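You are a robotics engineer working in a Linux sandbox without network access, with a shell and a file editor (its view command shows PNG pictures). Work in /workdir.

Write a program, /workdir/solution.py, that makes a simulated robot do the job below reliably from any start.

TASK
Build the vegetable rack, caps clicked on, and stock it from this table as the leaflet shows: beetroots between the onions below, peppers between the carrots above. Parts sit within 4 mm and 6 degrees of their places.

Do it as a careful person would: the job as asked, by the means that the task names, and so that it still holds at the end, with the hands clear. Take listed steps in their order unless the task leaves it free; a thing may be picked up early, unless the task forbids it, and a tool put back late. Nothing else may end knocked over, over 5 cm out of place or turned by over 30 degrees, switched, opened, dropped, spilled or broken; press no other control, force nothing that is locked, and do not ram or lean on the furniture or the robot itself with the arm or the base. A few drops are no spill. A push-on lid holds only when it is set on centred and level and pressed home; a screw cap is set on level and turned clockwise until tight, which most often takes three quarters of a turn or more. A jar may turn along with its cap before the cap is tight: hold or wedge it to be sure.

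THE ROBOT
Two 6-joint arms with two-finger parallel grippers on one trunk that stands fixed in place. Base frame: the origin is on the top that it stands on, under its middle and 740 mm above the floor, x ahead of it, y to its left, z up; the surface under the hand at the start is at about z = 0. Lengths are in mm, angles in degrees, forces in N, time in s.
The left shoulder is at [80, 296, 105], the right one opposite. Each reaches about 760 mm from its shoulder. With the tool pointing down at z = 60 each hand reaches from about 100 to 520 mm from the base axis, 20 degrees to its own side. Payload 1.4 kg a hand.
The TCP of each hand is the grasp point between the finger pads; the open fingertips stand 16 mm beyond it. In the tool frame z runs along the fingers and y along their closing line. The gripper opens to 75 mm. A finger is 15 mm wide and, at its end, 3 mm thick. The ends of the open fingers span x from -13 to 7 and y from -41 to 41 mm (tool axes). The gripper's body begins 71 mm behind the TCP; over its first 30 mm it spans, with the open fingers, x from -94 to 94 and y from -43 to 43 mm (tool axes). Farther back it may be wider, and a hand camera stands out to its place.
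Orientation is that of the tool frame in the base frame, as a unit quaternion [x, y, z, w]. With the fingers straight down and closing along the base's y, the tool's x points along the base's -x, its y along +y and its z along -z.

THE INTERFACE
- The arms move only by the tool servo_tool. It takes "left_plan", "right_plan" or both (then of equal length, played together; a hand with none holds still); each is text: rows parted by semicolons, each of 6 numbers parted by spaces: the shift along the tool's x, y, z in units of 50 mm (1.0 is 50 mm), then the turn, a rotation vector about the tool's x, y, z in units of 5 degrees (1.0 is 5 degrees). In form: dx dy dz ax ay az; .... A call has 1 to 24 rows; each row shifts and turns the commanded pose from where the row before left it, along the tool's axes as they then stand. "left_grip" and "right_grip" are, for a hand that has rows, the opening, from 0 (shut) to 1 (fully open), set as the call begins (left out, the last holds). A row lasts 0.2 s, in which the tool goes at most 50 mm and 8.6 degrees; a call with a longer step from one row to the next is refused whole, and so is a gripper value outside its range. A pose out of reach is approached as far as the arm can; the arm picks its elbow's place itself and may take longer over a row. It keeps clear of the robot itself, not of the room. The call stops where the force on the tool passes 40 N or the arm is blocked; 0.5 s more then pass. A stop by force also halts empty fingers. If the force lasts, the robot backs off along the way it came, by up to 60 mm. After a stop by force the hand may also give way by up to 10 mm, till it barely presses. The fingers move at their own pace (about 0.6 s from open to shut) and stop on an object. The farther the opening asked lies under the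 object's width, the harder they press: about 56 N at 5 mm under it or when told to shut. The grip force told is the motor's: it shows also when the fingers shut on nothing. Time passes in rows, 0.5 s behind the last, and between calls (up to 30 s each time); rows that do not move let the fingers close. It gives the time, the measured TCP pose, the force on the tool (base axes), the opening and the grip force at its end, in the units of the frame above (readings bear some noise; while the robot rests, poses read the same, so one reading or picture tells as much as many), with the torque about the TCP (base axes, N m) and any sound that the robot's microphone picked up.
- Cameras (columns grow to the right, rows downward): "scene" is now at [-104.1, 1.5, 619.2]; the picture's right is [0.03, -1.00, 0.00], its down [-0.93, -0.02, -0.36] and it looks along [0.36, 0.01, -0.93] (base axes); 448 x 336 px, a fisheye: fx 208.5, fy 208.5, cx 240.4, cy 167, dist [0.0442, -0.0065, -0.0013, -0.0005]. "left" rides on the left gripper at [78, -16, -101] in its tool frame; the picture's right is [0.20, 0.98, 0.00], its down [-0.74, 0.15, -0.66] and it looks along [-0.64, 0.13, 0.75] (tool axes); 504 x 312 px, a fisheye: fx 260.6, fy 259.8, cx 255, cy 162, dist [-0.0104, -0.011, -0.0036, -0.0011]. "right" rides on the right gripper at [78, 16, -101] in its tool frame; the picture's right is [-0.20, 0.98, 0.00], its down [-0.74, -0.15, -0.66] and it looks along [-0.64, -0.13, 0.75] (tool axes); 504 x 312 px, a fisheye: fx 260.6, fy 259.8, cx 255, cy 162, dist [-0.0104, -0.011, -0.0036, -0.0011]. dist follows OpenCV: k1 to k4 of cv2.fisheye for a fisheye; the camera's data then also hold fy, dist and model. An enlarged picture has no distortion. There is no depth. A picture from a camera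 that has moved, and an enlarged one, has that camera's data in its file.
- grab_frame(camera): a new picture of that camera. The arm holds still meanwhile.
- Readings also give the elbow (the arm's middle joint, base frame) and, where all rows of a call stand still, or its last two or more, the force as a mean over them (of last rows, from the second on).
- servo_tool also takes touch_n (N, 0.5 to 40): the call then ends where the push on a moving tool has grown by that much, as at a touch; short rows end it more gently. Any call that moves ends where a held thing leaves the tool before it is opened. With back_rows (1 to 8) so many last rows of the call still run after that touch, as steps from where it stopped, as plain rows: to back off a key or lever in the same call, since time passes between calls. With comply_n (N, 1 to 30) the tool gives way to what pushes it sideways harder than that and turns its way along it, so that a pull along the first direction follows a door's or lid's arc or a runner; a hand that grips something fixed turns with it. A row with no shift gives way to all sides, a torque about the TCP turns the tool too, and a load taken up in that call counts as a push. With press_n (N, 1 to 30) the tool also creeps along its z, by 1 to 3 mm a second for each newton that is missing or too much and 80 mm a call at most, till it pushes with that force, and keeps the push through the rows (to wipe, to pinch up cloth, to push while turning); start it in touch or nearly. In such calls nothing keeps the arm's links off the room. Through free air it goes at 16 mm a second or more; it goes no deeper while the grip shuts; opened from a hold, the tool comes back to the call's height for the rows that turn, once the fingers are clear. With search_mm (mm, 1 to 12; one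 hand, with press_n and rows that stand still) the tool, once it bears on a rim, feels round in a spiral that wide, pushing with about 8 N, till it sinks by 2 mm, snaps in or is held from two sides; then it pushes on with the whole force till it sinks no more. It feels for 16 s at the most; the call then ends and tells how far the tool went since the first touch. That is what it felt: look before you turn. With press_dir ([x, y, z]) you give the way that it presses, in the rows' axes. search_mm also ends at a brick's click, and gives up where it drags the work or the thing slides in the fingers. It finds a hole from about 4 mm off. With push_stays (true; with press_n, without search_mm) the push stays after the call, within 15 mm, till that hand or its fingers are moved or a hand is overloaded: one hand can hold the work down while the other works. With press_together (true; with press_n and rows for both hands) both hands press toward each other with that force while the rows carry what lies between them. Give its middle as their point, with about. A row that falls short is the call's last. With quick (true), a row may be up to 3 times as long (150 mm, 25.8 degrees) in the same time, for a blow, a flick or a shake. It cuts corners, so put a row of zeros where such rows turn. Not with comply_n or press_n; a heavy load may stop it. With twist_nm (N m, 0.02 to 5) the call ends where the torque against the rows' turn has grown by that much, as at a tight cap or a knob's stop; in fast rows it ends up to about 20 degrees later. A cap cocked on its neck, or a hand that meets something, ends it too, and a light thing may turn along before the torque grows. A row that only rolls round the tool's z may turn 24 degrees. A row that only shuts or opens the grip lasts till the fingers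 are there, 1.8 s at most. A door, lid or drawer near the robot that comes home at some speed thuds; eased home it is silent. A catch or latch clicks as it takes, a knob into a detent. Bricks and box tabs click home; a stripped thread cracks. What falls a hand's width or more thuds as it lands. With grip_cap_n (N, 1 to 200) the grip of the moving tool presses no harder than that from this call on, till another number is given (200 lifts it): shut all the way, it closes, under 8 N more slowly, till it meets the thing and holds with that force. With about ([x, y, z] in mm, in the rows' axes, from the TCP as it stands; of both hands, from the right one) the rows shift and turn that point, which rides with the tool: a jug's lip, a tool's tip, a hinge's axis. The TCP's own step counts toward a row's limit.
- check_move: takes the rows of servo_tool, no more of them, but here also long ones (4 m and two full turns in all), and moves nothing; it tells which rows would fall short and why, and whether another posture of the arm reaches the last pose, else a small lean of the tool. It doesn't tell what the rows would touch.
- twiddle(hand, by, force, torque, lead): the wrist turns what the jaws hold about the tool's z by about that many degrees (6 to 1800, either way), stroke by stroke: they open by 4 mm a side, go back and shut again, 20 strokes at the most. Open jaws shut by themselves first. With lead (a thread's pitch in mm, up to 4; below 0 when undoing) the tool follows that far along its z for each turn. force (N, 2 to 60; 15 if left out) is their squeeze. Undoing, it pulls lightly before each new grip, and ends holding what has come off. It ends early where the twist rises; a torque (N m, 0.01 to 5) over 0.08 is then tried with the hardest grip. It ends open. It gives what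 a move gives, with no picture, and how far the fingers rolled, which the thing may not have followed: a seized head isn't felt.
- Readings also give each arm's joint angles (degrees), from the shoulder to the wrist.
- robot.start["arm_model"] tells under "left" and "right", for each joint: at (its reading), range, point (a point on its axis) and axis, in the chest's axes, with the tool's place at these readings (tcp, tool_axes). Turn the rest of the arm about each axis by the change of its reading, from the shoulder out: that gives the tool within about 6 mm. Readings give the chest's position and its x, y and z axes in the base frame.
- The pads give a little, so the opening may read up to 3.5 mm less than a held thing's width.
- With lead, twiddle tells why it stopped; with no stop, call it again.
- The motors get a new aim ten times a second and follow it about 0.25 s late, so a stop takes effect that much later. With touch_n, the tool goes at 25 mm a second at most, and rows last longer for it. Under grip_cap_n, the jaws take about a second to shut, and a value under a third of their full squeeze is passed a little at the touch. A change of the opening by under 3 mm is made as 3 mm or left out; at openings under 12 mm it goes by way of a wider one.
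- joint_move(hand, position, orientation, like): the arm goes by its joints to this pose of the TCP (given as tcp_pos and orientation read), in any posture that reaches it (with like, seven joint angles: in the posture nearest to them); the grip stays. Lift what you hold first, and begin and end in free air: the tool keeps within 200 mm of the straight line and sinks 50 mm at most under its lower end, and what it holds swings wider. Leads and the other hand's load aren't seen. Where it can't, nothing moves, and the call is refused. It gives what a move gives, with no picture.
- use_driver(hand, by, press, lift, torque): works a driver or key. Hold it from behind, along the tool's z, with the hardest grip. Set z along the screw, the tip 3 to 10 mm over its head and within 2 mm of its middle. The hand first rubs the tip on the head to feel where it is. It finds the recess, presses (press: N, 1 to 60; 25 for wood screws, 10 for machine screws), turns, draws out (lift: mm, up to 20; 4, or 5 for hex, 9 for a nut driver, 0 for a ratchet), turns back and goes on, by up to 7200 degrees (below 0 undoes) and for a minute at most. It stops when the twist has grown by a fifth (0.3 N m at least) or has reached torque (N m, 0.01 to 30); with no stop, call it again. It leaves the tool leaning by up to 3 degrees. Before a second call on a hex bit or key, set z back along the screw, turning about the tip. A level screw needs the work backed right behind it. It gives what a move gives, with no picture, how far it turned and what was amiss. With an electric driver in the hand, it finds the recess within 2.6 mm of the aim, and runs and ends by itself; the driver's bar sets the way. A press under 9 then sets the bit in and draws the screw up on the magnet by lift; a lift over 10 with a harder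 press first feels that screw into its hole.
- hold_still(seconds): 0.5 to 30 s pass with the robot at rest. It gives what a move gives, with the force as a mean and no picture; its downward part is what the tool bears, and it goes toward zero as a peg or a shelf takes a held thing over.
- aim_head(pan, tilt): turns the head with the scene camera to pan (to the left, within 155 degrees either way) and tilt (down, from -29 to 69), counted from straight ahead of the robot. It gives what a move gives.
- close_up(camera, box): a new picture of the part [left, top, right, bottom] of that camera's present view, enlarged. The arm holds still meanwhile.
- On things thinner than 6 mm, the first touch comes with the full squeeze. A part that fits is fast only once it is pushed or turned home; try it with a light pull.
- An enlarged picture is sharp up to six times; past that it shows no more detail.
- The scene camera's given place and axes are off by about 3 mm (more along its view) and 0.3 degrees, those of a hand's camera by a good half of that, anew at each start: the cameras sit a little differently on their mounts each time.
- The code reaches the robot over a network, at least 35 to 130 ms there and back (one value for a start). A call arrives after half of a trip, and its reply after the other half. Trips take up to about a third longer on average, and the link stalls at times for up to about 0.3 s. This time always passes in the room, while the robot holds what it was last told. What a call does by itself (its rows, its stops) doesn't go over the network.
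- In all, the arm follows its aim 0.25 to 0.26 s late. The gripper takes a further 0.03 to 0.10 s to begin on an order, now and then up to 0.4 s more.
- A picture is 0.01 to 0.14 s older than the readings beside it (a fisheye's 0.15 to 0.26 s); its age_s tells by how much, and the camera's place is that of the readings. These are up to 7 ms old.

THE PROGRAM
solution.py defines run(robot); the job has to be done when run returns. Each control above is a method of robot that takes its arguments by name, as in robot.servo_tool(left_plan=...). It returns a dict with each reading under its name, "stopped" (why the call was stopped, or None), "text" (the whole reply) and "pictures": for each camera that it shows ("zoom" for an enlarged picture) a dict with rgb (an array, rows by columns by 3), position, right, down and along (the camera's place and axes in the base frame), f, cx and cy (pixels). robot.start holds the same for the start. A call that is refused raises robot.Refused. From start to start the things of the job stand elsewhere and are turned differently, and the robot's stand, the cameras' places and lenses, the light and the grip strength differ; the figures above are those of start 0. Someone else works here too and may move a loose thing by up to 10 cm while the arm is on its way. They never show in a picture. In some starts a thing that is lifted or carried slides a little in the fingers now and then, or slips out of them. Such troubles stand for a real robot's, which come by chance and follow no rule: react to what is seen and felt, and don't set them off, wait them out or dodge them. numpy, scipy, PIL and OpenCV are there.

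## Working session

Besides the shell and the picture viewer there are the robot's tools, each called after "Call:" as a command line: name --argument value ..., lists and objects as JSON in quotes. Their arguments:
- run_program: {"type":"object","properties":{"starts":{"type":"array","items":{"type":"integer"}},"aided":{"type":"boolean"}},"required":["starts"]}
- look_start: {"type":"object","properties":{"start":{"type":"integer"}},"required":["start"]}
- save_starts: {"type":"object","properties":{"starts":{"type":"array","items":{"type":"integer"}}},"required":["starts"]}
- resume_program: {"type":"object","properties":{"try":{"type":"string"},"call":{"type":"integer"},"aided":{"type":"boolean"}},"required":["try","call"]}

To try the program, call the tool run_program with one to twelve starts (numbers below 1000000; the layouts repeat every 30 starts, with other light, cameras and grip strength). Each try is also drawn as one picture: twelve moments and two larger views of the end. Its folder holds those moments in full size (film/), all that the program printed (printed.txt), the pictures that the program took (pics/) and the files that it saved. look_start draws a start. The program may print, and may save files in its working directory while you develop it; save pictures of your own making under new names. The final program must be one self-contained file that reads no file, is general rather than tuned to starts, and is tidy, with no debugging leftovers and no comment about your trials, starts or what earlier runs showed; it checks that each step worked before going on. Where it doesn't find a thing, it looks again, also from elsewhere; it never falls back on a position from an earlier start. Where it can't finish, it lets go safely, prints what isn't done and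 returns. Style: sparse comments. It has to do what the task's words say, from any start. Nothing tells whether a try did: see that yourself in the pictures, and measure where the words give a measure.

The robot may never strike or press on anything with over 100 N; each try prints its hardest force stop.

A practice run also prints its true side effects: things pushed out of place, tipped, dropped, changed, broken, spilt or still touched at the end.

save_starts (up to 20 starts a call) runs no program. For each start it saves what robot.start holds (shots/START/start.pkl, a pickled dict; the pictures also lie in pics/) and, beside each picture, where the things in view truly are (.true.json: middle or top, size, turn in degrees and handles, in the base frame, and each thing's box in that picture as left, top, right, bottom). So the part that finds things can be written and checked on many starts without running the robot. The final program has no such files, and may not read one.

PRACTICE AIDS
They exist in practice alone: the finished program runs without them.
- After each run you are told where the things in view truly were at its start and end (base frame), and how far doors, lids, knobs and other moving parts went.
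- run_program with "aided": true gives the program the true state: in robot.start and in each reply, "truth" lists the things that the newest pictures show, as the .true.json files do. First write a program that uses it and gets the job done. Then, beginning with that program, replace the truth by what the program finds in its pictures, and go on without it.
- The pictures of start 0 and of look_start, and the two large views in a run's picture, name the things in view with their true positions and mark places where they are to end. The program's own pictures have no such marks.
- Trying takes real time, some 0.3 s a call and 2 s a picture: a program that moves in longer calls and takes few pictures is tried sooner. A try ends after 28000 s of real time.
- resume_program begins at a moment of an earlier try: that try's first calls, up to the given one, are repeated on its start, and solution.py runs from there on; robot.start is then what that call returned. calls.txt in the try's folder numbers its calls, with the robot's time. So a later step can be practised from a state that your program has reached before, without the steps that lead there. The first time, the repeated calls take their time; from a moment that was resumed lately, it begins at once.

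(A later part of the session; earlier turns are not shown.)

```bash
cd /workdir; cat src/p3_arm.py
```

```text
# -------------------------------------------------------------------- arms

LOW = np.array([-148, -88, 2, -88, 25, -118.0])
HIGH = np.array([173, 118, 175, 88, 155, 118.0])
PARK = np.array([22, -38, 93, -2, 90, 0.0])
FRICTION = np.array([0.25, 0.55, 0.5, 0.28, 0.42, 0.4])
STIFFNESS = np.array([80, 80, 80, 10, 10, 10.0])
PLAY = np.array([0.17, 0.1, 0.1, 0.1, 0.1, 0.1])
WIDEST = 75.0

# An arm's errors: joint offsets, a step of its foot, a step of its camera, sag per N m in three joints.
USUAL_ERRORS = np.r_[np.zeros(18), 0.07, 0.07, 0.4]
ERROR_SIGMAS = np.r_[[2.2] * 6, [5] * 3, [0.4] * 3, [1.8] * 3, [0.2] * 3, 0.05, 0.05, 0.25]


def balls(radius, *axes):
    centres = grid(*axes)
    return np.c_[centres, np.full(len(centres), radius)]


def bead_line(a, b, radius, count):
    return np.c_[np.linspace(a, b, count), np.full(count, radius)]


# The robot as groups of balls (x, y, z, radius). A finger's y counts from its pad.
FINGER = np.vstack([balls(thick / 2, xs, [thick / 2], [z]) for z, thick, xs in (
    (14.5, 3, (-5, 0, 5.5)), (8, 5.5, (-10, -3, 4)), (-1, 8.5, (-17, -7, 3)), (-12, 12, (-25, -12, 1)),
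    (-24, 16, (-34, -18, -1)), (-37, 21, (-45, -24, -3.5)), (-52, 28, (-85, -59, -33, -7)))])
SPOKES = unit(grid(*[(-1, 0, 1)] * 3))
LINKS = (
    (0, bead_line((0, 0, 100), (0, 0, 264), 48, 4)),
    (1, bead_line((0, 0, 0), (50, 0, 50), 46, 2)),
    (1, bead_line((50, 0, 60), (245, 0, 60), 44, 5)),
    (2, np.array([(-40, 0, 15, 42), (0, 0, 0, 36), (0, 0, 45, 36), (0, 0, 78, 35)])),
    (3, balls(33, [-44], [0], (-108, -138))),
    (3, balls(14, (-81, -56, -31, -7), (-35, -12, 12, 35), [-74])),
)


def chain(side, angles):
    """Frames of the upper arm, forearm, wrist and tool, counted from the arm's foot."""
    a = np.moveaxis(angles, -1, 0)
    upper = turn("z", -side * a[0]) @ shift(20, 0, 105) @ turn("y", a[1])
    fore = upper @ shift(z=264) @ turn("y", a[2] - 90)
    wrist = fore @ shift(245, 0, 60) @ turn("y", a[3]) @ shift(x=74)
    hand = wrist @ turn("z", side * (a[4] - 90)) @ turn("x", -side * a[5])
    return upper, fore, wrist, hand @ shift(166.3, 0, -44) @ turn("y", 90)


def solve(side, pose):
    """Joint angles for a tool pose counted from the arm's foot; nan out of reach."""
    hand = pose @ turn("y", -90) @ shift(-166.3, 0, 44)
    x, y, z = np.moveaxis(hand[..., :3, 3], -1, 0)
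    bearing = np.degrees(np.arctan2(y, x))
    local = turn("z", -bearing) @ hand
    pitch = np.arctan2(-local[..., 2, 0], local[..., 0, 0])
    yaw = np.degrees(np.arcsin(np.clip(local[..., 1, 0], -1, 1)))
    roll = np.degrees(np.arctan2(-local[..., 1, 2], local[..., 1, 1]))
    out, up = np.hypot(x, y) - 20 - 74 * np.cos(pitch), z - 105 + 74 * np.sin(pitch)
    reach = np.hypot(out, up)
    cosine = (264 ** 2 + reach ** 2 - 245 ** 2 - 60 ** 2) / (2 * 264 * reach)
    lean = np.arctan2(out, up) - np.arccos(np.where(np.abs(cosine) < 1, cosine, np.nan))
    fore = np.arctan2(60, 245) - np.arctan2(up - 264 * np.cos(lean), out - 264 * np.sin(lean))
    lean, fore, pitch = np.degrees([lean, fore, pitch])
    return np.stack([-side * bearing, lean, fore - lean + 90, pitch - fore, 90 + side * yaw, -side * roll], -1)


def facing(bearing, pitch, lean=0.0):
    """A tool orientation: pitch 90 points down, lean tips the fingers' closing line."""
    return turn("z", bearing) @ turn("x", lean) @ turn("y", np.add(pitch, 90))


def sag(raw, errors):
    wrist = 1.45 * np.cos(np.radians(raw[..., 1:4].sum(-1) - 90))
    elbow = wrist + 5.5 * np.cos(np.radians(raw[..., 1:3].sum(-1) - 104))
    shoulder = elbow + 8.9 * np.sin(np.radians(raw[..., 1]))
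    bent = np.stack([shoulder, elbow, wrist], -1) * errors[..., 18:]
    return errors[..., :6] + bent @ np.eye(6)[1:4]


def camera_pose(picture):
    pose = shift(*picture["position"])
    pose[:3, :3] = Rotation.from_matrix(np.c_[picture["right"], picture["down"], picture["along"]]).as_matrix()
    return pose


def eased(count):
    share = np.arange(1, count + 1) / count
    return share - 0.8 * np.sin(2 * np.pi * share) / (2 * np.pi)


class Arm:
    """One arm. Raw angles are the motors' readings; all other angles and poses are true ones."""

    def __init__(self, robot, name):
        self.robot, self.name = robot, name
        self.side = 1 if name == "left" else -1
        self.nominal_foot = shift(60, 300 * self.side)
        self.errors, self.error_cover, self.views = USUAL_ERRORS, np.diag(ERROR_SIGMAS ** 2), []
        self.held = self.grip = None
        self.aim = self.read(robot.start)
        self.adrift = True
        picture = robot.start["pictures"][name]
        self.mount, self.lens = inv(self.aim) @ camera_pose(picture), Shot(picture, None, None)
        stalk = bead_line((-15, 0, -115), self.mount[:3, 3] + (7, 0, -10), 13, 6)
        self.groups = [*LINKS, (3, stalk[:-1]), (3, np.array([[*stalk[-1, :3], 24]]))]

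    def read(self, reply):
        pose = shift(*reply[self.name + "_tcp_pos"])
        pose[:3, :3] = Rotation.from_quat(reply[self.name + "_orientation"]).as_matrix()
        told = np.delete(reply[self.name + "_joint angles"], 2)
        solved = solve(self.side, inv(self.nominal_foot) @ pose)
        self.raw = np.where(np.abs(solved - told) < 1, (solved + told) / 2, told)
        self.opening = reply[self.name + "_opening"]
        self.force = np.array(reply[self.name + "_ft_force"])
        self.reply = reply
        return pose

    # The model

    @property
    def foot(self):
        return stepped(self.nominal_foot, self.errors[6:12])

    @property
    def angles(self):
        return self.raw + sag(self.raw, self.errors)

    @property
    def pose(self):
        return self.pose_at(self.angles)

    def pose_at(self, angles):
        return self.foot @ chain(self.side, angles)[3]

    def angles_for(self, pose):
        return solve(self.side, inv(self.foot) @ pose)

    def raw_for(self, angles):
        return angles - sag(angles - sag(angles, self.errors), self.errors)

    def leeway(self, angles):
        raw = self.raw_for(angles)
        return np.nan_to_num(np.minimum(raw - LOW, HIGH - raw).min(-1), nan=-90)

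    def camera_at(self, raw, errors):
        tool = stepped(self.nominal_foot, errors[..., 6:12]) @ chain(self.side, raw + sag(raw, errors))[3]
        return tool @ stepped(self.mount, errors[..., 12:18])

    def camera_slopes(self, raw):
        """How the errors show in the camera's pose, and what the joints' play adds to it."""
        rates = slopes(lambda errors: self.camera_at(raw, errors), self.errors)
        play = rates[:, :6] * PLAY
        return rates, play @ play.T + np.diag([0.3, 0.3, 0.3, 0.05, 0.05, 0.05]) ** 2

    def learn(self, raw, camera, cover):
        """Refits the errors with one more camera pose that is known from a picture."""
        self.views.append((raw, camera, cover))
        for _ in range(3):
            info = np.diag(ERROR_SIGMAS ** -2.0)
            pull = info @ (USUAL_ERRORS - self.errors)
            for raw, camera, cover in self.views[-40:] + self.views[:-40][:8]:
                rates, noise = self.camera_slopes(raw)
                miss = step_between(self.camera_at(raw, self.errors), camera)
                weight = inv(noise + cover)
                if len(self.views) > 5:
                    weight /= 1 + miss @ weight @ miss / 40
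                info, pull = info + rates.T @ weight @ rates, pull + rates.T @ weight @ miss
            self.error_cover = inv(info)
            self.errors = self.errors + self.error_cover @ pull

    def body(self, angles, opening):
        """The arm's groups of balls in the world."""
        frames = [self.foot @ frame for frame in chain(self.side, angles)]
        finger = FINGER + (0, opening / 2, 0, 0)
        groups = self.groups + [(3, finger), (3, finger * (1, -1, 1, 1))]
        return [(apply(frames[k], group[:, :3]), group[:, 3]) for k, group in groups]

    def hulls(self, margin):
        return [(centres[:, None] + (radii[:, None, None] + margin) * SPOKES).reshape(-1, 3)
                for centres, radii in self.body(self.angles, self.opening)]

    # Moving

    def play(self, raws, opening=None, **options):
        """Runs through raw angles, one to a row."""
        poses = self.nominal_foot @ chain(self.side, np.asarray(raws))[3]
        if opening is not None:
            options[self.name + "_grip"] = float(np.clip(opening / WIDEST, 0, 1))
        for first in range(0, len(poses), 24):
            part = poses[first:first + 24]
            steps = step_between(np.eye(4), inv(np.concatenate([[self.aim], part[:-1]])) @ part)
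            rows = ";".join(" ".join(f"{value:.5f}" for value in row) for row in steps / np.repeat([50, 5], 3))
            now = self.read(self.robot.servo_tool(**{self.name + "_plan": rows}, **options))
            self.aim = part[-1]
            if self.reply["stopped"]:
                self.aim, self.adrift = now, True
                raise Setback(self.reply["stopped"])

    def aimed(self):
        return solve(self.side, inv(self.nominal_foot) @ self.aim)

    def anchor(self):
        """Makes the robot's aim known again; the arm has to be in free air."""
        try:
            self.read(self.robot.joint_move(hand=self.name, position=self.aim[:3, 3].tolist(),
                                            orientation=Rotation.from_matrix(self.aim[:3, :3]).as_quat().tolist()))
            self.adrift = False
        except self.robot.Refused:
            pass

    def follow(self, path, pace, **options):
        """Goes along path(share), a curve of raw angles, in rows of at most pace mm."""
        count = 2
        while True:
            raws = path(np.r_[0, eased(count)][:, None])
            if np.isnan(raws).any():
                raise Setback("out of reach")
            poses = chain(self.side, raws)[3]
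            steps = step_between(poses[:-1], poses[1:])
            if max(norm(steps[:, :3], axis=1).max() / pace, norm(steps[:, 3:], axis=1).max() / 7.5) <= 1:
                break
            if count == 23:
                self.follow(lambda share: path(share / 2), pace, **options)
                return self.follow(lambda share: path(0.5 + share / 2), pace, **options)
            count += 1
        self.play(np.vstack([raws[1:], raws[-1]]), **options)

    def swing(self, angles, pace=45, **options):
        start, end = self.aimed(), self.raw_for(angles) + self.lead()
        self.follow(lambda share: start + share * (end - start), pace, **options)

    def lead(self, force=(0, 0, 0), at=None):
        """How far the joints' aims must lead so that the hand bears its load and pushes with force at a point."""
        loads = [(self.pose[:3, 3] if at is None else at, force)]
        if self.held:
            loads.append(((self.pose @ self.grip)[:3, 3], (0, 0, WEIGHTS[self.held.kind])))
        rates = slopes(self.pose_at, self.angles)
        torque = sum(np.degrees(rates[:3].T @ push) + rates[3:].T @ np.cross(point - self.pose[:3, 3], push)
                     for point, push in loads)
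        return np.degrees(torque / 1000 / STIFFNESS)

    def slide(self, pose, pace=14, extra=0.0, **options):
        """Moves the tool in a straight line, leading each joint by its friction."""
        start = self.pose
        step = step_between(start, pose)
        before = self.aimed() - self.raw
        ends = self.angles_for(stepped(start, np.array([[0.7], [1]]) * step))
        after = self.lead() + extra + FRICTION * np.tanh((ends[1] - ends[0]) / 0.08)

        def path(share):
            return self.raw_for(self.angles_for(stepped(start, share * step))) + before + share * (after - before)

        self.follow(path, pace, **options)

    def settle(self, pose, point=(0, 0, 0), within=1.0, tries=5):
        """Creeps up on a pose by the readings, until a point of the tool is close enough."""
        goal = self.raw_for(self.angles_for(pose))
        lead, sense = self.lead(), np.zeros(6)
        rest = lead.copy()
        for _ in range(tries):
            miss = apply(pose, [point])[0] - apply(self.pose, [point])[0]
            if norm(miss * (1, 1, 0.4)) < within:
                break
            error = goal - self.raw
            wanted = np.sign(error) * (np.abs(error) > 0.09)
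            lead = np.where((wanted == sense) & (wanted != 0), lead + 0.9 * error, rest + 0.85 * wanted * FRICTION)
            sense = wanted
            self.swing_raw(goal + np.clip(lead, rest - 2, rest + 2))

    def swing_raw(self, end, pace=3):
        start = self.aimed()
        self.follow(lambda share: start + share * (end - start), pace)

    def lean(self, pose, force, point):
        """Aims at a pose and bears down on a point with a force, without pushing it sideways."""
        self.swing_raw(self.raw_for(self.angles_for(pose)) + self.lead((0, 0, -force), point), 8)

    def fingers(self, opening, **options):
        self.play([self.aimed()], opening, **options)
        self.play([self.aimed()])

    def look(self, points=None, margin=25):
        """A picture from the hand's camera, enlarged round points if there are any."""
        self.lens.pose = self.camera_at(self.raw, self.errors)
        if points is None:
            picture = self.robot.grab_frame(camera=self.name)["pictures"][self.name]
        else:
            picture = self.robot.close_up(camera=self.name, box=self.lens.box(points, margin))["pictures"]["zoom"]
        self.raw = solve(self.side, inv(self.nominal_foot) @ camera_pose(picture) @ inv(self.mount))
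        rates, noise = self.camera_slopes(self.raw)
        shot = Shot(picture, self.camera_at(self.raw, self.errors), noise + rates @ self.error_cover @ rates.T)
        return shot.without(self.hulls(1.5)[-2:])
```

```bash
cd /workdir; cat src/p4_plan.py
```

```text
# ---------------------------------------------------------------- planning

WEIGHTS = {"onion": 0.7, "beetroot": 0.6, "pepper": 0.6, "carrot": 0.6, "cap": 0.0, "post": 0.3, "yellow": 1.5}


def solid(pose, half=(0, 0, 0), radius=0.0):
    """A box with rounded edges; it may be as thin as a rod or a ball."""
    return pose, half, radius


def rod(a, b, radius):
    axis = np.subtract(b, a)
    pose = shift(*np.add(a, b) / 2) @ turn("z", np.degrees(np.arctan2(axis[1], axis[0])))
    return solid(pose @ turn("y", np.degrees(np.arctan2(norm(axis[:2]), axis[2]))), (0, 0, norm(axis) / 2), radius)


def basket_solids(lug_foot):
    a, b, _ = basket_wall(31, 1)
    solids = [solid(shift(z=1.5), (a - 4, b - 4, 1.5))]
    for side in range(4):
        along, out = (b, a) if side % 2 else (a, b)
        solids.append(solid(turn("z", 90 * side) @ shift(0, out, 31) @ turn("x", -5.65), (along - 4, 0, 29), 2.2))
    for x, y in LUGS:
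        solids.append(solid(shift(x, y, (lug_foot + RIM) / 2), (8, 8, (RIM - lug_foot) / 2 - 4), 4))
        solids.append(solid(shift(np.sign(x) * (a - 3), np.sign(y) * (b - 3), 31), (0, 0, 26), 5))
    return solids


SOLIDS = {
    "green": basket_solids(0),
    "yellow": basket_solids(RING_FOOT),
    "holder": [solid(shift(z=18), (117, 22, 18)), solid(shift(z=3), (120, 32, 3))],
    "tray": [solid(shift(z=2), (150, 126, 2))] + [solid(turn("z", 90 * side) @ shift(0, out, 8), (along, 3, 4), 4)
                                                 for side, (along, out) in enumerate(((152, 130), (130, 152)) * 2)],
    "post": [rod((0, 0, 7), (0, 0, SHOULDER - 5), 7.5), rod((0, 0, SHOULDER), (0, 0, POST_LENGTH - 4), 4.8)],
    "cap": [solid(shift(z=9), (5, 5, 3), 6)],
    "onion": [solid(shift(), radius=26), rod((0, 0, 0), (0, 0, 27), 6)],
    "beetroot": [solid(shift(), radius=24)],
    "pepper": [rod((0, 0, -12), (0, 0, 6), 26), rod((0, 0, 0), (0, 0, 35), 6)],
    "carrot": [rod((0, 0, -20), (0, 0, 50), 15), rod((0, 0, -75), (0, 0, -20), 9)],
}
LOADS = {
    "yellow": np.vstack([balls(9, span(100, 25), span(66, 22), [9]), balls(13, LUGS[::2, 0], LUGS[:2, 1], [53]),
                         np.insert(rounded_loop(110, 75, 14, 55)[::2], 3, 9, axis=1)]),
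    "post": bead_line((0, 0, 7), (0, 0, POST_LENGTH - 6), 8, 14),
    "cap": balls(12, [0], [0], [10]),
    "onion": balls(26, [0], [0], [0]),
    "beetroot": balls(24, [0], [0], [0]),
    "pepper": balls(26, [0], [0], (-12, 10)),
    "carrot": np.c_[np.zeros((7, 2)), np.linspace(-75, 50, 7), np.linspace(8, 16, 7)],
}


class Thing:
    def __init__(self, kind, pose, cover=None, score=1.0):
        self.kind, self.pose, self.cover, self.score = kind, pose, cover, score

    @property
    def place(self):
        return self.pose[:3, 3]

    def solids(self):
        return [(self.pose @ pose, half, radius) for pose, half, radius in SOLIDS[self.kind]]


class Space:
    """What an arm has to keep clear of."""

    def __init__(self, solids):
        poses, halves, radii = zip(*solids)
        back = inv(np.array(poses)).astype(np.float32)
        self.axes, self.origins = back[:, :3, :3].transpose(2, 1, 0).reshape(3, -1), back[:, :3, 3].T
        self.halves, self.radii = np.array(halves, np.float32).T, np.array(radii, np.float32)

    def gaps(self, centres, radii):
        """Least gap from each set of balls to each solid."""
        result = []
        for part in np.array_split(centres.astype(np.float32), len(centres) // 40 + 1):
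            local = (part.reshape(-1, 3) @ self.axes).reshape(part.shape + (len(self.radii),))
            beyond = np.abs(local + self.origins) - self.halves
            gap = np.sqrt((np.maximum(beyond, 0) ** 2).sum(2)) + np.minimum(beyond.max(2), 0)
            result.append((gap - np.float32(radii)[:, None]).min(1) - self.radii)
        return np.vstack(result)

    def sight_gap(self, eyes, points):
        share = np.linspace(0.02, 1, 50)[:, None]
        lines = points[..., None, :] + share * (eyes - points)[..., None, :]
        return self.gaps(lines.reshape(-1, len(share), 3), np.zeros(len(share))).min(1)


def sweep(arm, angles, opening, load=None):
    """Centres and radii of the balls of an arm and its load, and the gap between its own parts."""
    groups = arm.body(angles, opening)
    if load is not None:
        groups.append((apply(arm.pose_at(angles), load[:, :3]), load[:, 3]))
    near, near_radii = (np.concatenate(part, axis) for part, axis in zip(zip(*groups[:3]), (1, 0)))
    far, far_radii = (np.concatenate(part, axis) for part, axis in zip(zip(groups[7], *groups[10:]), (1, 0)))
    own = norm(far[:, :, None] - near[:, None], axis=-1) - far_radii[:, None] - near_radii
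    centres, radii = (np.concatenate(part, axis) for part, axis in zip(zip(*groups), (1, 0)))
    foot = norm(centres[:, len(near_radii):] - arm.foot[:3, 3] - (0, 0, 70), axis=-1) - radii[len(near_radii):] - 75
    return centres, radii, np.minimum(own.min((1, 2)), foot.min(1))


def load_of(kind, grip):
    return np.c_[apply(grip, LOADS[kind][:, :3]), LOADS[kind][:, 3]]


def clearance(arm, space, angles, opening, load=None):
    centres, radii, own = sweep(arm, angles, opening, load)
    return np.minimum(space.gaps(centres, radii).min(1), own + 10)


def strain(arm, space, poses, opening, costs, weight=1.0, ample=14.0):
    """Adds to costs what speaks against each tool pose: joints near their ends and narrow gaps."""
    costs = np.array(costs, float)
    live = np.flatnonzero(np.isfinite(costs))
    angles = arm.angles_for(poses[live])
    leeway = arm.leeway(angles)
    wrist = chain(arm.side, np.nan_to_num(angles))[2]
    good = (leeway > 2.5) & (norm(wrist[:, :2, 3], axis=1) > 70) & (angles[:, 2] > 25)
    costs[live[~good]] = np.inf
    live, angles = live[good], angles[good]
    if len(live):
        centres, radii, own = sweep(arm, angles, opening)
        gaps = np.c_[space.gaps(centres, radii), own + 10]
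        awkward = 2 * ramp(leeway[good], 10, 2) ** 2 + 0.3 * ((angles[:, 4] - 90) / 45) ** 2
        awkward += 2 * ramp(distance(poses[live], arm.foot), 480, 750) ** 2
        narrow = 4 * (np.maximum(1 - gaps / ample, 0) ** 4).sum(1)
        costs[live] += np.where(gaps.min(1) < 0.3, np.inf, weight * (awkward + narrow))
    return costs


def route(arm, space, goal, opening, load, rng):
    """Joint waypoints from where the arm is to goal, or None."""
    start = arm.angles
    ends = np.array([start, goal])
    end_gaps = clearance(arm, space, ends, opening, load)
    end_centres = sweep(arm, ends, opening, load)[0]

    def clear(angles, margin):
        centres = sweep(arm, angles, opening, load)[0]
        away = norm(centres[:, None] - end_centres, axis=-1).max(-1)
        needed = np.minimum(margin, (end_gaps - 1.5 + 0.12 * away).min(1))
        wrist = chain(arm.side, angles)[2]
        outward = wrist[:, 0, 3] * np.cos(np.radians(angles[:, 0])) - arm.side * wrist[:, 1, 3] * np.sin(
            np.radians(angles[:, 0]))
        return (clearance(arm, space, angles, opening, load) >= needed) & (outward > 45)

    def length(a, b):
        return norm((a - b) * (7, 7, 6, 4, 3, 2), axis=-1)

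    for margin, count, scatter in ((30, 200, 1.0), (18, 400, 1.3), (9, 700, 1.8)):
        share = np.clip(rng.uniform(-0.4, 1.4, (count, 1)), 0, 1)
        noise = rng.normal(size=(count, 6)) * (10, 16, 18, 8, 6, 10) * scatter * rng.uniform(0.2, 1, (count, 1))
        noise[:, 3] -= noise[:, 1] + noise[:, 2] + np.abs(noise[:, 3])
        lifts = arm.pose_at(ends)[:, None] + shift(z=np.array([25, 50, 90, 140])) - np.eye(4)
        nodes = np.vstack([arm.angles_for(lifts).reshape(-1, 6), start + share * (goal - start) + noise, PARK])
        nodes[:, 3] = np.minimum(nodes[:, 3], HIGH[3] - 6)
        nodes = nodes[arm.leeway(nodes) > 3]
        nodes = np.vstack([ends, nodes[clear(nodes, margin)]])
        lengths = length(nodes[:, None], nodes)
        weights, checked = lengths + lengths ** 2 / 3000 + 60, set()
        for _ in range(250):
            before = dijkstra(weights, indices=1, return_predecessors=True)[1]
            path = [0]
            while path[-1] > -1 and path[-1] != 1:
                path.append(before[path[-1]])
            if path[-1] != 1:
                break
            for a, b in zip(path, path[1:]):
                if (a, b) not in checked:
                    between = np.linspace(nodes[a], nodes[b], int(lengths[a, b] / 12) + 3)[1:-1]
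                    fine = clear(between, margin)
                    if not fine.all():
                        weights[a, b] = weights[b, a] = 0
                        close = length(nodes, between[~fine][0]) < 40
                        weights[close] *= 1.15
                        break
                    checked.add((a, b))
            else:
                return nodes[path[1:]]
    return None


class Handling:
    """How a kind of thing is held: tool poses in its own frame with their costs, openings and squeeze.

    The loaded hand comes and goes straight up and down, by lift where it takes the thing and by drop at its place.
    """

    def __init__(self, grips, costs, width, wide, loose, squeeze, lift, drop, turns=np.arange(0, 360, 10)):
        self.grips, self.costs, self.turns = grips, costs, turn("z", turns)
        self.width, self.wide, self.loose, self.squeeze = width, wide, loose, squeeze
        self.lift, self.drop = lift, drop


def round_handling(width, height, leans):
    pitch, lean = grid(np.arange(40, 141, 10), leans).T
    grips = shift(z=height) @ facing(0, pitch, lean) @ shift(1, 0, -6)
    costs = ((pitch - 85) / 35) ** 2 + (lean / 22) ** 2
    return Handling(grips, costs, width, WIDEST, width + 9, 22, 45, 45)


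def post_handling():
    pitch = np.r_[np.arange(15, 86, 5), np.arange(95, 166, 10)]
    height = np.maximum(POST_LENGTH - 48 / np.sin(np.radians(pitch)), 105)
    costs = ((pitch - 70) / 40) ** 2
    return Handling(shift(z=height) @ facing(0, pitch) @ shift(2, 0, -2), costs, 15, 42, 30, 200, 45, 64)


def cap_handling():
    pitch = np.arange(40, 141, 5)
    tip = 16 * np.sin(np.radians(pitch)) + np.where(pitch < 90, 7, -6) * np.cos(np.radians(pitch))
    back = (tip + 2.5 - 11) / np.sin(np.radians(pitch))
    grips = shift(z=11) @ facing(0, pitch) @ shift(z=-back)
    return Handling(grips, ((pitch - 90) / 28) ** 2, 22, 42, 32, 200, 40, 26)


def carrot_handling():
    pitch, bearing, along = grid(np.arange(40, 141, 10), (0, 180), (0, 12)).T
    grips = turn("y", -86) @ shift(-along, 0, 1) @ facing(bearing, pitch) @ shift(1, 0, -7)
    return Handling(grips, ((pitch - 85) / 35) ** 2, 28, 50, 34, 22, 45, 45, span(30, 5))


def basket_handling():
    pitch, flip, along, side = grid(np.arange(40, 141, 5), (0, 180), (-25, -12, 0, 12, 25), (0, 90, 180, 270)).T
    short = side % 180 > 0
    wall = turn("z", side) @ shift(0, np.where(short, *basket_wall(50, 0.7)[:2]), 50) @ turn("x", -5.65)
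    grips = wall @ shift(x=along) @ facing(flip, pitch)
    return Handling(grips, ((pitch - 90) / 35) ** 2 + (along / 18) ** 2 + short, 3, 34, 22, 200, 40, 42, (0,))


HANDLING = {
    "onion": round_handling(51, 0, (-30, -15, 0, 15, 30)),
    "beetroot": round_handling(46, 0, (-30, -15, 0, 15, 30)),
    "pepper": round_handling(52, 4, (0,)),
    "carrot": carrot_handling(),
    "cap": cap_handling(),
    "post": post_handling(),
    "yellow": basket_handling(),
}


class Visit:
    """The hand at a thing: the thing's pose, the tool's pose on it, and where the empty hand waits."""

    def __init__(self, pose, tool, hover, cost):
        self.pose, self.tool, self.hover, self.cost = pose, tool, hover, cost


def visits(arm, space, kind, poses, grips, opening, rise, costs):
    """For each grip the best visit to a thing that is at one of the poses, or None."""
    handling = HANDLING[kind]
    poses = (poses[:, None] @ handling.turns).reshape(-1, 4, 4)
    tools = (poses @ grips[:, None]).reshape(-1, 4, 4)
    costs = np.where(arm.leeway(arm.angles_for(shift(z=rise) @ tools)) > 2.5, np.repeat(costs, len(poses)), np.inf)
    costs = strain(arm, space, tools, opening, costs)
    table = costs.reshape(len(grips), -1)
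    table[table > np.sort(table)[:, :6].max(1, keepdims=True)] = np.inf
    for share in (0.5, 1):
        costs = strain(arm, space, shift(z=share * rise) @ tools, handling.width, costs, weight=0.3)
    ways = [tools @ shift(z=-65), shift(z=65) @ tools, shift(z=40) @ tools @ shift(z=-35)]
    options = np.array([costs + extra for extra in (0, 0.3, 0.15)])
    for k, way in enumerate(ways):
        for share in (0.3, 0.6, 1):
            options[k] = strain(arm, space, tools + share * (way - tools), opening, options[k], weight=0.2)
    best = options.min(0).reshape(len(grips), -1).argmin(1)
    result = []
    for k, index in enumerate(best):
        n = k * len(poses) + index
        way = options[:, n].argmin()
        result.append(Visit(poses[index], tools[n], ways[way][n], options[way, n]))
    return result


def transfers(arm, space, thing, goals):
    """The ways in which an arm can carry a thing to one of the goal poses, as (cost, pick, place)."""
    handling = HANDLING[thing.kind]
    picks = visits(arm, space, thing.kind, thing.pose[None], handling.grips, handling.wide, handling.lift,
                   handling.costs)
    costs = np.array([pick.cost for pick in picks])
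    places = visits(arm, space, thing.kind, goals, handling.grips, handling.loose, handling.drop, costs)
    return [(place.cost, pick, place) for pick, place in zip(picks, places) if np.isfinite(place.cost)]
```

```bash
cd /workdir; cat src/p5_table.py src/p6_job.py
```

```text
# ------------------------------------------------------------------- table

HEAD = {"pan": -6, "tilt": 56}
TABLE_AREA = ((0, 700), (-900, 660))
COUNTS = {"onion": 4, "beetroot": 2, "pepper": 2, "carrot": 2, "cap": 4}
TRAY_FLOOR = 4.0
FLAT = np.diag([4, 4, 0.15, 0.03, 0.03, 2.0]) ** 2


def points_of(thing):
    return apply(thing.pose, SHAPES[thing.kind].points)


class Table:
    """What is known to be on the table, and the head's camera that watches it."""

    def __init__(self, robot, arms):
        self.robot, self.arms = robot, arms
        self.correction, self.doubt = np.eye(4), np.diag([0.25, 0.25, 0.25, 0.02, 0.02, 0.02]) ** 2
        self.green = self.yellow = self.holder = self.tray = self.overview = None
        self.loose, self.placed, self.room = [], [], []

    @property
    def things(self):
        held = [arm.held for arm in self.arms]
        return [thing for thing in (self.green, self.yellow, self.holder, *self.loose, *self.placed)
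                if thing is not None and thing not in held]

    def space(self, arm, *ignored):
        solids = [part for thing in self.things if thing not in ignored for part in thing.solids()]
        other = self.arms[arm is self.arms[0]]
        for centres, radii in other.body(other.raw_for(PARK), 0)[:8]:
            solids.append(rod(centres[0], centres[-1], radii.max() + 25))
        return Space(self.room + solids + [solid(other.foot, (35, 100, 20), 5), rod(
            other.foot[:3, 3], other.foot[:3, 3] + (0, 0, 160), 60)])

    def floor_at(self, place):
        for thing, half, floor in ((self.green, (110, 75), FLOOR), (self.tray, (150, 125), TRAY_FLOOR)):
            if thing is not None and (np.abs(apply(inv(thing.pose), [place])[0, :2]) < half).all():
                return floor
        return 0.0

    # Pictures

    def look(self, points=None, margin=8):
        """A picture from the head, enlarged round points if there are any."""
        if points is None:
            picture = self.robot.grab_frame(camera="scene")["pictures"]["scene"]
        else:
            picture = self.robot.close_up(camera="scene", box=self.overview.box(points, margin))["pictures"]["zoom"]
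        shot = Shot(picture, self.correction @ camera_pose(picture), self.doubt)
        if points is None:
            self.overview = shot
        return shot.without([hull for arm in self.arms for hull in arm.hulls(3)])

    def view_of(self, shot, thing):
        """The picture without what stands in front of a thing."""
        points = points_of(thing)
        far, low = np.percentile(norm(points - shot.eye, axis=1), 80), points[:, 2].min()
        parts = [apply(arm.pose @ arm.grip, SHAPES[arm.held.kind].points) for arm in self.arms
                 if arm.held not in (None, thing)]
        for other in self.things:
            hull = points_of(other)
            above = other.place[2] > low + 20 if other.kind in ("green", "yellow", "holder") else hull[:, 2].max() > low
            if other is not thing and above and norm(hull.mean(0) - shot.eye) < far:
                parts.append(hull)
        return shot.tinted(points_of(self.green)).without(parts)

    def track(self, shot, thing, cover):
        """Moves a thing to where the picture shows it, if it does."""
        pose, cover, matched = self.view_of(shot, thing).locate(SHAPES[thing.kind], thing.pose, cover)
        if matched > 0.45:
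            thing.pose, thing.cover = pose, cover
        return matched > 0.45

    # The survey

    def find_part(self, kind, height, size, cover):
        """A basket or the holder, wherever it stands."""
        shape = SHAPES[kind]
        frames = [frame_of(patch) for patch in patches(*self.overview.plan(shape.colour, height, TABLE_AREA, 4), 3)]
        frames.sort(key=lambda frame: abs(frame[1] - size[0]) + 2 * abs(frame[2] - size[1]))
        for frame, _, _ in frames[:2]:
            thing = Thing(kind, levelled(frame, 0))
            shot = self.look(points_of(thing), 14)
            steps = grid(span(30, 3), span(30, 3), [0], [0], [0], span(12, 1.5))
            start, _ = shot.search(shape, thing.pose, stepped(thing.pose, steps), (3, 7))
            thing.pose, thing.cover, matched = shot.fit(shape, levelled(start, 0), cover)
            if matched > 0.35:
                return thing
        raise Setback(f"the {kind} part is not to be seen")

    def level_camera(self):
        """Corrects the head camera's pose so that the baskets lie flat on the table."""
        cover = np.diag([8, 8, 8, 1, 1, 3.0]) ** 2
        baskets = [self.find_part(kind, 35, (290, 190), cover) for kind in ("green", "yellow")]
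        camera = self.overview.pose
        info, pull = np.diag(np.repeat([4.0, 0.3], 3) ** -2), np.zeros(6)
        for basket in baskets:
            rates = slopes(lambda step: stepped(camera, step) @ inv(camera) @ basket.pose, np.zeros(6))[2:5]
            weight = inv(basket.cover[2:5, 2:5] + np.diag([0.2, 0.08, 0.08]) ** 2)
            info += rates.T @ weight @ rates
            pull += rates.T @ weight @ step_between(basket.pose, levelled(basket.pose, 0))[2:5]
        self.correction = stepped(camera, np.linalg.solve(info, pull)) @ inv(camera)
        self.overview.pose = self.correction @ camera
        self.green, self.yellow = (Thing(basket.kind, levelled(self.correction @ basket.pose, 0), basket.cover)
                                   for basket in baskets)

    def find_tray(self):
        frames = [frame_of(patch) for patch in patches(*self.overview.plan("wood", 8, ((0, 560), (-950, 300)), 4), 9)]
        frames = [frame for frame in frames if abs(frame[1] - 320) < 70 and abs(frame[2] - 272) < 60]
        if frames:
            self.tray = Thing("tray", levelled(frames[0][0], 0))

    def find_room(self):
        """The walls, the leaflet that leans at the back, and what stands beyond the holder."""
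        warmth, points = self.overview.plan("warmth", 0, ((400, 900), (-750, 500)), 5)
        x, y = points[..., 0], points[..., 1]
        limit = 0.4 * np.percentile(warmth[(abs(x - 640) < 40) & (y > -100)], 30) + 0.6 * np.median(warmth[x > 800])
        ends = np.where((cv2.medianBlur(warmth.astype(np.float32), 3) < limit) & (x < 780), x, 0).max(0)
        wall = np.percentile(ends[y[0] > -100], 75)
        covered = np.convolve(ends < wall - 90, np.ones(30) / 30, "valid") > 0.95
        edge = np.flatnonzero(covered)[-1] + 29 if covered.any() else 29
        foot = np.percentile(ends[max(edge - 60, 0):edge - 2], 70)
        side = min(thing.place[1] for thing in self.loose + [self.green]) - 80
        self.room = [
            solid(shift(z=-50), (2000, 2000, 50)), rod((0, 0, 0), (-170, 0, 600), 55),
            solid(shift(wall + 100), (105, 2000, 2000)), solid(shift(y=side - 100), (2000, 100, 2000)),
            solid(shift(foot, y[0, edge] - 215) @ turn("y", 30) @ shift(20, 0, 150), (20, 225, 150)),
            solid(shift(400, self.holder.place[1] + 245, 40), (280, 200, 40))]
        if self.tray is not None:
            self.room += self.tray.solids()

    @property
    def area(self):
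        return (0, 600), (TABLE_AREA[1][0], self.holder.place[1] + 120)

    def spot(self, shot, area):
        """The loose things that a picture shows, wherever they rest."""
        shot, found = shot.tinted(points_of(self.green)), []
        for kind in COUNTS:
            for pose, score in detect(shot, kind, 2, area):
                if kind not in ("onion", "beetroot") or purple_kind(shot, pose) == kind:
                    ray = pose[:3, 3] - shot.eye
                    pose = shift(*ray * (self.floor_at(pose[:3, 3]) - 2) / ray[2]) @ pose
                    found.append(Thing(kind, pose, score=score))
        return found

    def notice(self, shot, centre):
        """Improves the poses of the loose things near centre that a picture from a hand shows better."""
        for seen in self.spot(shot, np.add.outer(centre[:2], (-140, 140))):
            for thing in self.loose:
                if thing.kind == seen.kind and distance(thing.pose, seen.pose) < 35 and seen.score > thing.score - 0.1:
                    thing.pose, thing.score = seen.pose, seen.score

    def find_loose(self):
        overview = self.overview.tinted(points_of(self.green))
        marks = [patch.mean(0) for colour in ("purple", "pepper", "orange", "red")
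                 for patch in patches(*overview.plan(colour, 15, self.area, 2.5))]
        marks, found = np.array(marks).reshape(-1, 3), []
        while len(marks):
            pixels = self.overview.pixels(marks)
            near = (np.abs(pixels[:, None] - pixels) < 42).all(-1)
            group = near[near.sum(1).argmax()]
            found += self.spot(self.look(marks[group], 24), self.area)
            marks = marks[~group]
        self.loose = []
        self.admit(found)

    def admit(self, found):
        """Takes in the likeliest of the things found, as many as the job has."""
        for thing in sorted(found, key=lambda thing: -thing.score):
            known = self.loose + self.placed
            apart = all(distance(thing.pose, other.pose) > (18 if "cap" in (thing.kind, other.kind) else 28)
                        for other in known)
            if apart and thing.score > 0.5 and sum(other.kind == thing.kind for other in known) < COUNTS[thing.kind]:
                self.loose.append(thing)

    def find_posts(self):
        posts = [Thing("post", self.holder.pose @ shift(x, 0, HOLDER_FLOOR)) for x in HOLDER_PLACES]
        shot = self.look(np.vstack([points_of(post) for post in posts]))
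        for post in posts:
            post.score = shot.search(SHAPES["post"], post.pose, stepped(post.pose, grid(
                span(4, 1), span(4, 1), *[[0]] * 4)))[1]
        posts.sort(key=lambda post: -post.score)
        self.loose += posts[:4 - sum(thing.kind == "post" for thing in self.placed)]

    def survey(self):
        """Finds everything anew; the arms have to be out of the way."""
        self.look()
        if self.green is None:
            self.level_camera()
        for basket in (self.green, self.yellow):
            if not self.track(self.look(points_of(basket)), basket, FLAT):
                basket.pose = self.find_part(basket.kind, 35, (290, 190), FLAT).pose
        self.holder = self.find_part("holder", 20, (250, 75), FLAT)
        self.find_tray()
        self.find_loose()
        self.find_posts()
        if not self.room:
            self.find_room()


# --------------------------------------------------------------------- job

SEAT = 14.0


class Slot:
    """A place that the leaflet shows, counted from a basket."""

    def __init__(self, kind, basket, local):
        self.kind, self.basket, self.local, self.thing = kind, basket, local, None

    @property
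    def pose(self):
        return self.basket.pose @ self.local


class Job:
    def __init__(self, robot):
        self.robot = robot
        self.arms = [Arm(robot, "left"), Arm(robot, "right")]
        self.table = Table(robot, self.arms)
        self.rng = np.random.default_rng(0)
        self.slots = []

    # Getting about

    def unfold(self):
        for arm in self.arms:
            tool = shift(*arm.pose[:3, 3] + (0, 0, 140)) @ facing(0, 50)
            arm.slide(tool, 30)
            arm.anchor()
            arm.swing(PARK)
        self.robot.aim_head(**HEAD)

    def travel(self, arm, angles, opening=None):
        width = max(arm.opening, opening or 0)
        load = load_of(arm.held.kind, arm.grip) if arm.held else None
        waypoints = route(arm, self.table.space(arm), angles, width, load, self.rng)
        if waypoints is None:
            raise Setback("no free way")
        for waypoint in waypoints:
            arm.swing(waypoint, 32 if arm.held else 45, opening=opening)

    def park(self, arm):
        if np.abs(arm.angles - PARK).max() > 6:
            self.travel(arm, PARK)

    # Calibration

    def sight(self, arm, basket):
        """Looks at a basket with the hand's camera, to learn where the arm truly is."""
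        shot = self.table.view_of(arm.look(), basket)
        shape = SHAPES[basket.kind]
        if shot.seen_share(shape, basket.pose) < 0.2:
            return False
        cover = carried(shot.doubt, shot.pose, basket.pose)
        shot.doubt = np.zeros((6, 6))
        start, _, _ = shot.locate(shape, basket.pose, cover)
        pose, cover, matched = shot.fit(shape, start, np.diag([30, 30, 30, 9, 9, 9.0]) ** 2, reaches=(3, 2, 2))
        if matched > 0.45:
            camera = basket.pose @ inv(pose) @ shot.pose
            arm.learn(arm.raw, camera, carried(cover + np.diag([0.3, 0.3, 0.1, 0.03, 0.03, 0.1]) ** 2, pose, camera))
        return matched > 0.45

    def viewpoints(self, arm, target, count, away=(190, 300)):
        """Joint angles from which the hand's camera looks toward a point, with room to spare."""
        bearing, pitch, lean, reach, down = self.rng.uniform(
            (-60, 25, -25, away[0], -12), (60, 100, 25, away[1], 12), (count, 5)).T
        radial = target - arm.foot[:3, 3]
        cameras = facing(np.degrees(np.arctan2(radial[1], radial[0])) + bearing, pitch, lean) @ arm.mount
        cameras[:, :3, 3] = target - reach[:, None] * (cameras @ turn("x", down))[:, :3, 2]
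        angles = arm.angles_for(cameras @ inv(arm.mount))
        angles = angles[(arm.leeway(angles) > 8) & (angles[:, 2] > 30) & (np.abs(angles[:, 4] - 90) < 45)]
        if len(angles):
            margin = 60 if not arm.views else 35 if len(arm.views) < 3 else 20
            angles = angles[clearance(arm, self.table.space(arm), angles, WIDEST) > margin]
        return angles

    def calibrate(self, arm):
        baskets = [self.table.green, self.table.yellow]
        for _ in range(12):
            if len(arm.views) >= 6:
                return
            options = []
            for basket in baskets:
                for angles in self.viewpoints(arm, basket.place + (0, 0, 30), 400)[:40]:
                    rates, noise = arm.camera_slopes(arm.raw_for(angles))
                    gain = np.linalg.slogdet(noise + np.diag([1, 1, 1, 0.2, 0.2, 0.2]) ** 2
                                             + rates @ arm.error_cover @ rates.T)[1]
                    options.append((gain - norm(angles - arm.angles) / 150, angles, basket))
            if options:
                _, angles, basket = max(options, key=lambda option: option[0])
                self.travel(arm, angles)
                self.table.track(self.table.look(points_of(basket)), basket, FLAT)
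                self.sight(arm, basket)
        raise Setback(f"the {arm.name} hand can't get its bearings")

    # Choosing

    def goals(self, slot):
        if slot.kind == "yellow":
            return slot.pose @ turn("z", np.array([0, 180]))
        return slot.pose[None]

    def choose(self, slots, things):
        """The best transfer of one of the things to one of the slots."""
        options = []
        for slot, thing, arm in itertools.product(slots, things, self.arms):
            extra = 0 if arm.views else 0.7
            options += [(cost + extra, arm, thing, slot, pick, place) for cost, pick, place
                        in transfers(arm, self.table.space(arm, thing), thing, self.goals(slot))]
        if not options:
            raise Setback(f"no way to move a {things[0].kind}")
        return min(options, key=lambda option: option[0])[1:]

    # Taking

    def recheck(self, arm, thing):
        """Finds a thing again with the hand that is about to take it."""
        shot = arm.look(points_of(thing) if thing.kind == "cap" else None, 45)
        self.table.notice(shot, thing.place)
        if thing.kind == "yellow":
            cover = FLAT
        elif thing.kind == "carrot":
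            cover = np.diag([5, 5, 0.5, 0.3, 0.3, 4]) ** 2
        else:
            cover = np.diag([5, 5, 0.3, 0.3, 0.3, 0.01]) ** 2
        if not self.table.track(shot, thing, cover):
            raise Setback(f"the {thing.kind} is not where it was")

    def take(self, arm, thing, pick):
        handling = HANDLING[thing.kind]
        grip, seen = inv(pick.tool) @ pick.pose, thing.pose
        self.travel(arm, arm.angles_for(pick.hover), handling.wide)
        self.recheck(arm, thing)
        pose = thing.pose @ inv(seen) @ pick.pose
        tool = pose @ inv(grip)
        arm.slide(stepped(tool, 0.35 * step_between(pick.tool, pick.hover)))
        arm.slide(tool, 8)
        arm.settle(tool, within=1.5)
        arm.fingers(0, grip_cap_n=handling.squeeze)
        if abs(arm.opening - handling.width) > 0.2 * handling.width + 3:
            raise Setback(f"the fingers missed the {thing.kind}")
        arm.held, arm.grip = thing, inv(arm.pose) @ pose
        arm.grip[1, 3] = grip[1, 3]
        arm.slide(shift(z=handling.lift) @ arm.pose, 12)

    def let_go(self, arm, place):
        thing, handling = arm.held, HANDLING[arm.held.kind]
        thing.pose = arm.pose @ arm.grip
        arm.fingers(arm.opening + handling.loose - handling.width + 1.5)
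        arm.held = None
        arm.slide(stepped(arm.pose, step_between(place.tool, place.hover)), 12)

    def carry(self, arm, slot, place):
        """Brings the held thing over its place and returns the pose that it is to have there."""
        local = inv(slot.pose) @ place.pose
        above = shift(z=HANDLING[slot.kind].drop) @ place.pose @ inv(arm.grip)
        self.travel(arm, arm.angles_for(above))
        seen = self.table.track(self.table.look(points_of(slot.basket)), slot.basket, FLAT)
        if not self.sight(arm, slot.basket) and not seen:
            raise Setback("the basket is not where it was")
        return slot.pose @ local

    def check_grip(self, arm):
        """Measures how the held thing sits in the fingers; returns the doubt that is left, in the world."""
        thing, tool = arm.held, arm.pose
        shape, pose = SHAPES[thing.kind], tool @ arm.grip
        points = apply(pose, shape.points)
        shot = arm.look(points if thing.kind == "cap" else None, 30)
        shot.doubt = np.diag([0.5, 0.5, 0.5, 0.08, 0.08, 0.08]) ** 2
        cover = carried(spread(tool, (3, 0.7, 3, 1.5, 3, 1.5)), tool, pose)
        fitted, left, matched = shot.locate(shape, pose, cover)
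        if matched < 0.45:
            return cover
        arm.grip = inv(tool) @ fitted
        return left

    def check_aim(self, arm, cover, region):
        """Corrects the held thing's pose by a picture from the head, round a region of it."""
        thing, tool = arm.held, arm.pose
        thing.pose = tool @ arm.grip
        cover = cover + carried(np.diag([1.2, 1.2, 0.8, 0.2, 0.2, 0.2]) ** 2, tool, thing.pose)
        if self.table.track(self.table.look(apply(thing.pose, region)), thing, cover):
            arm.grip = inv(tool) @ thing.pose

    def set_down(self, arm, goal):
        tool = goal @ inv(arm.grip)
        arm.slide(shift(z=10) @ tool, 10)
        arm.settle(shift(z=10) @ tool)
        arm.slide(shift(z=-1) @ tool, 4)

    def transfer(self, slots):
        things = [thing for thing in self.table.loose if thing.kind == slots[0].kind]
        arm, thing, slot, pick, place = self.choose(slots, things)
        self.park(self.arms[arm is self.arms[0]])
        self.calibrate(arm)
        self.take(arm, thing, pick)
        goal = self.carry(arm, slot, place)
        self.set_down(arm, goal)
        self.let_go(arm, place)
        self.table.loose.remove(thing)
        self.table.placed.append(thing)
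        slot.thing = thing
        self.recheck(arm, thing)

    def lay_out(self):
        green, yellow = self.table.green, self.table.yellow
        self.slots = [Slot("onion", green, shift(x, y, FLOOR + 25)) for x, y in grid((-73, 73), (-34, 34))]
        self.slots += [Slot("beetroot", green, shift(0, y, FLOOR + 23)) for y in (-34, 34)]
        self.slots += [Slot("post", green, shift(x, y, SEAT)) for x, y in LUGS]
```

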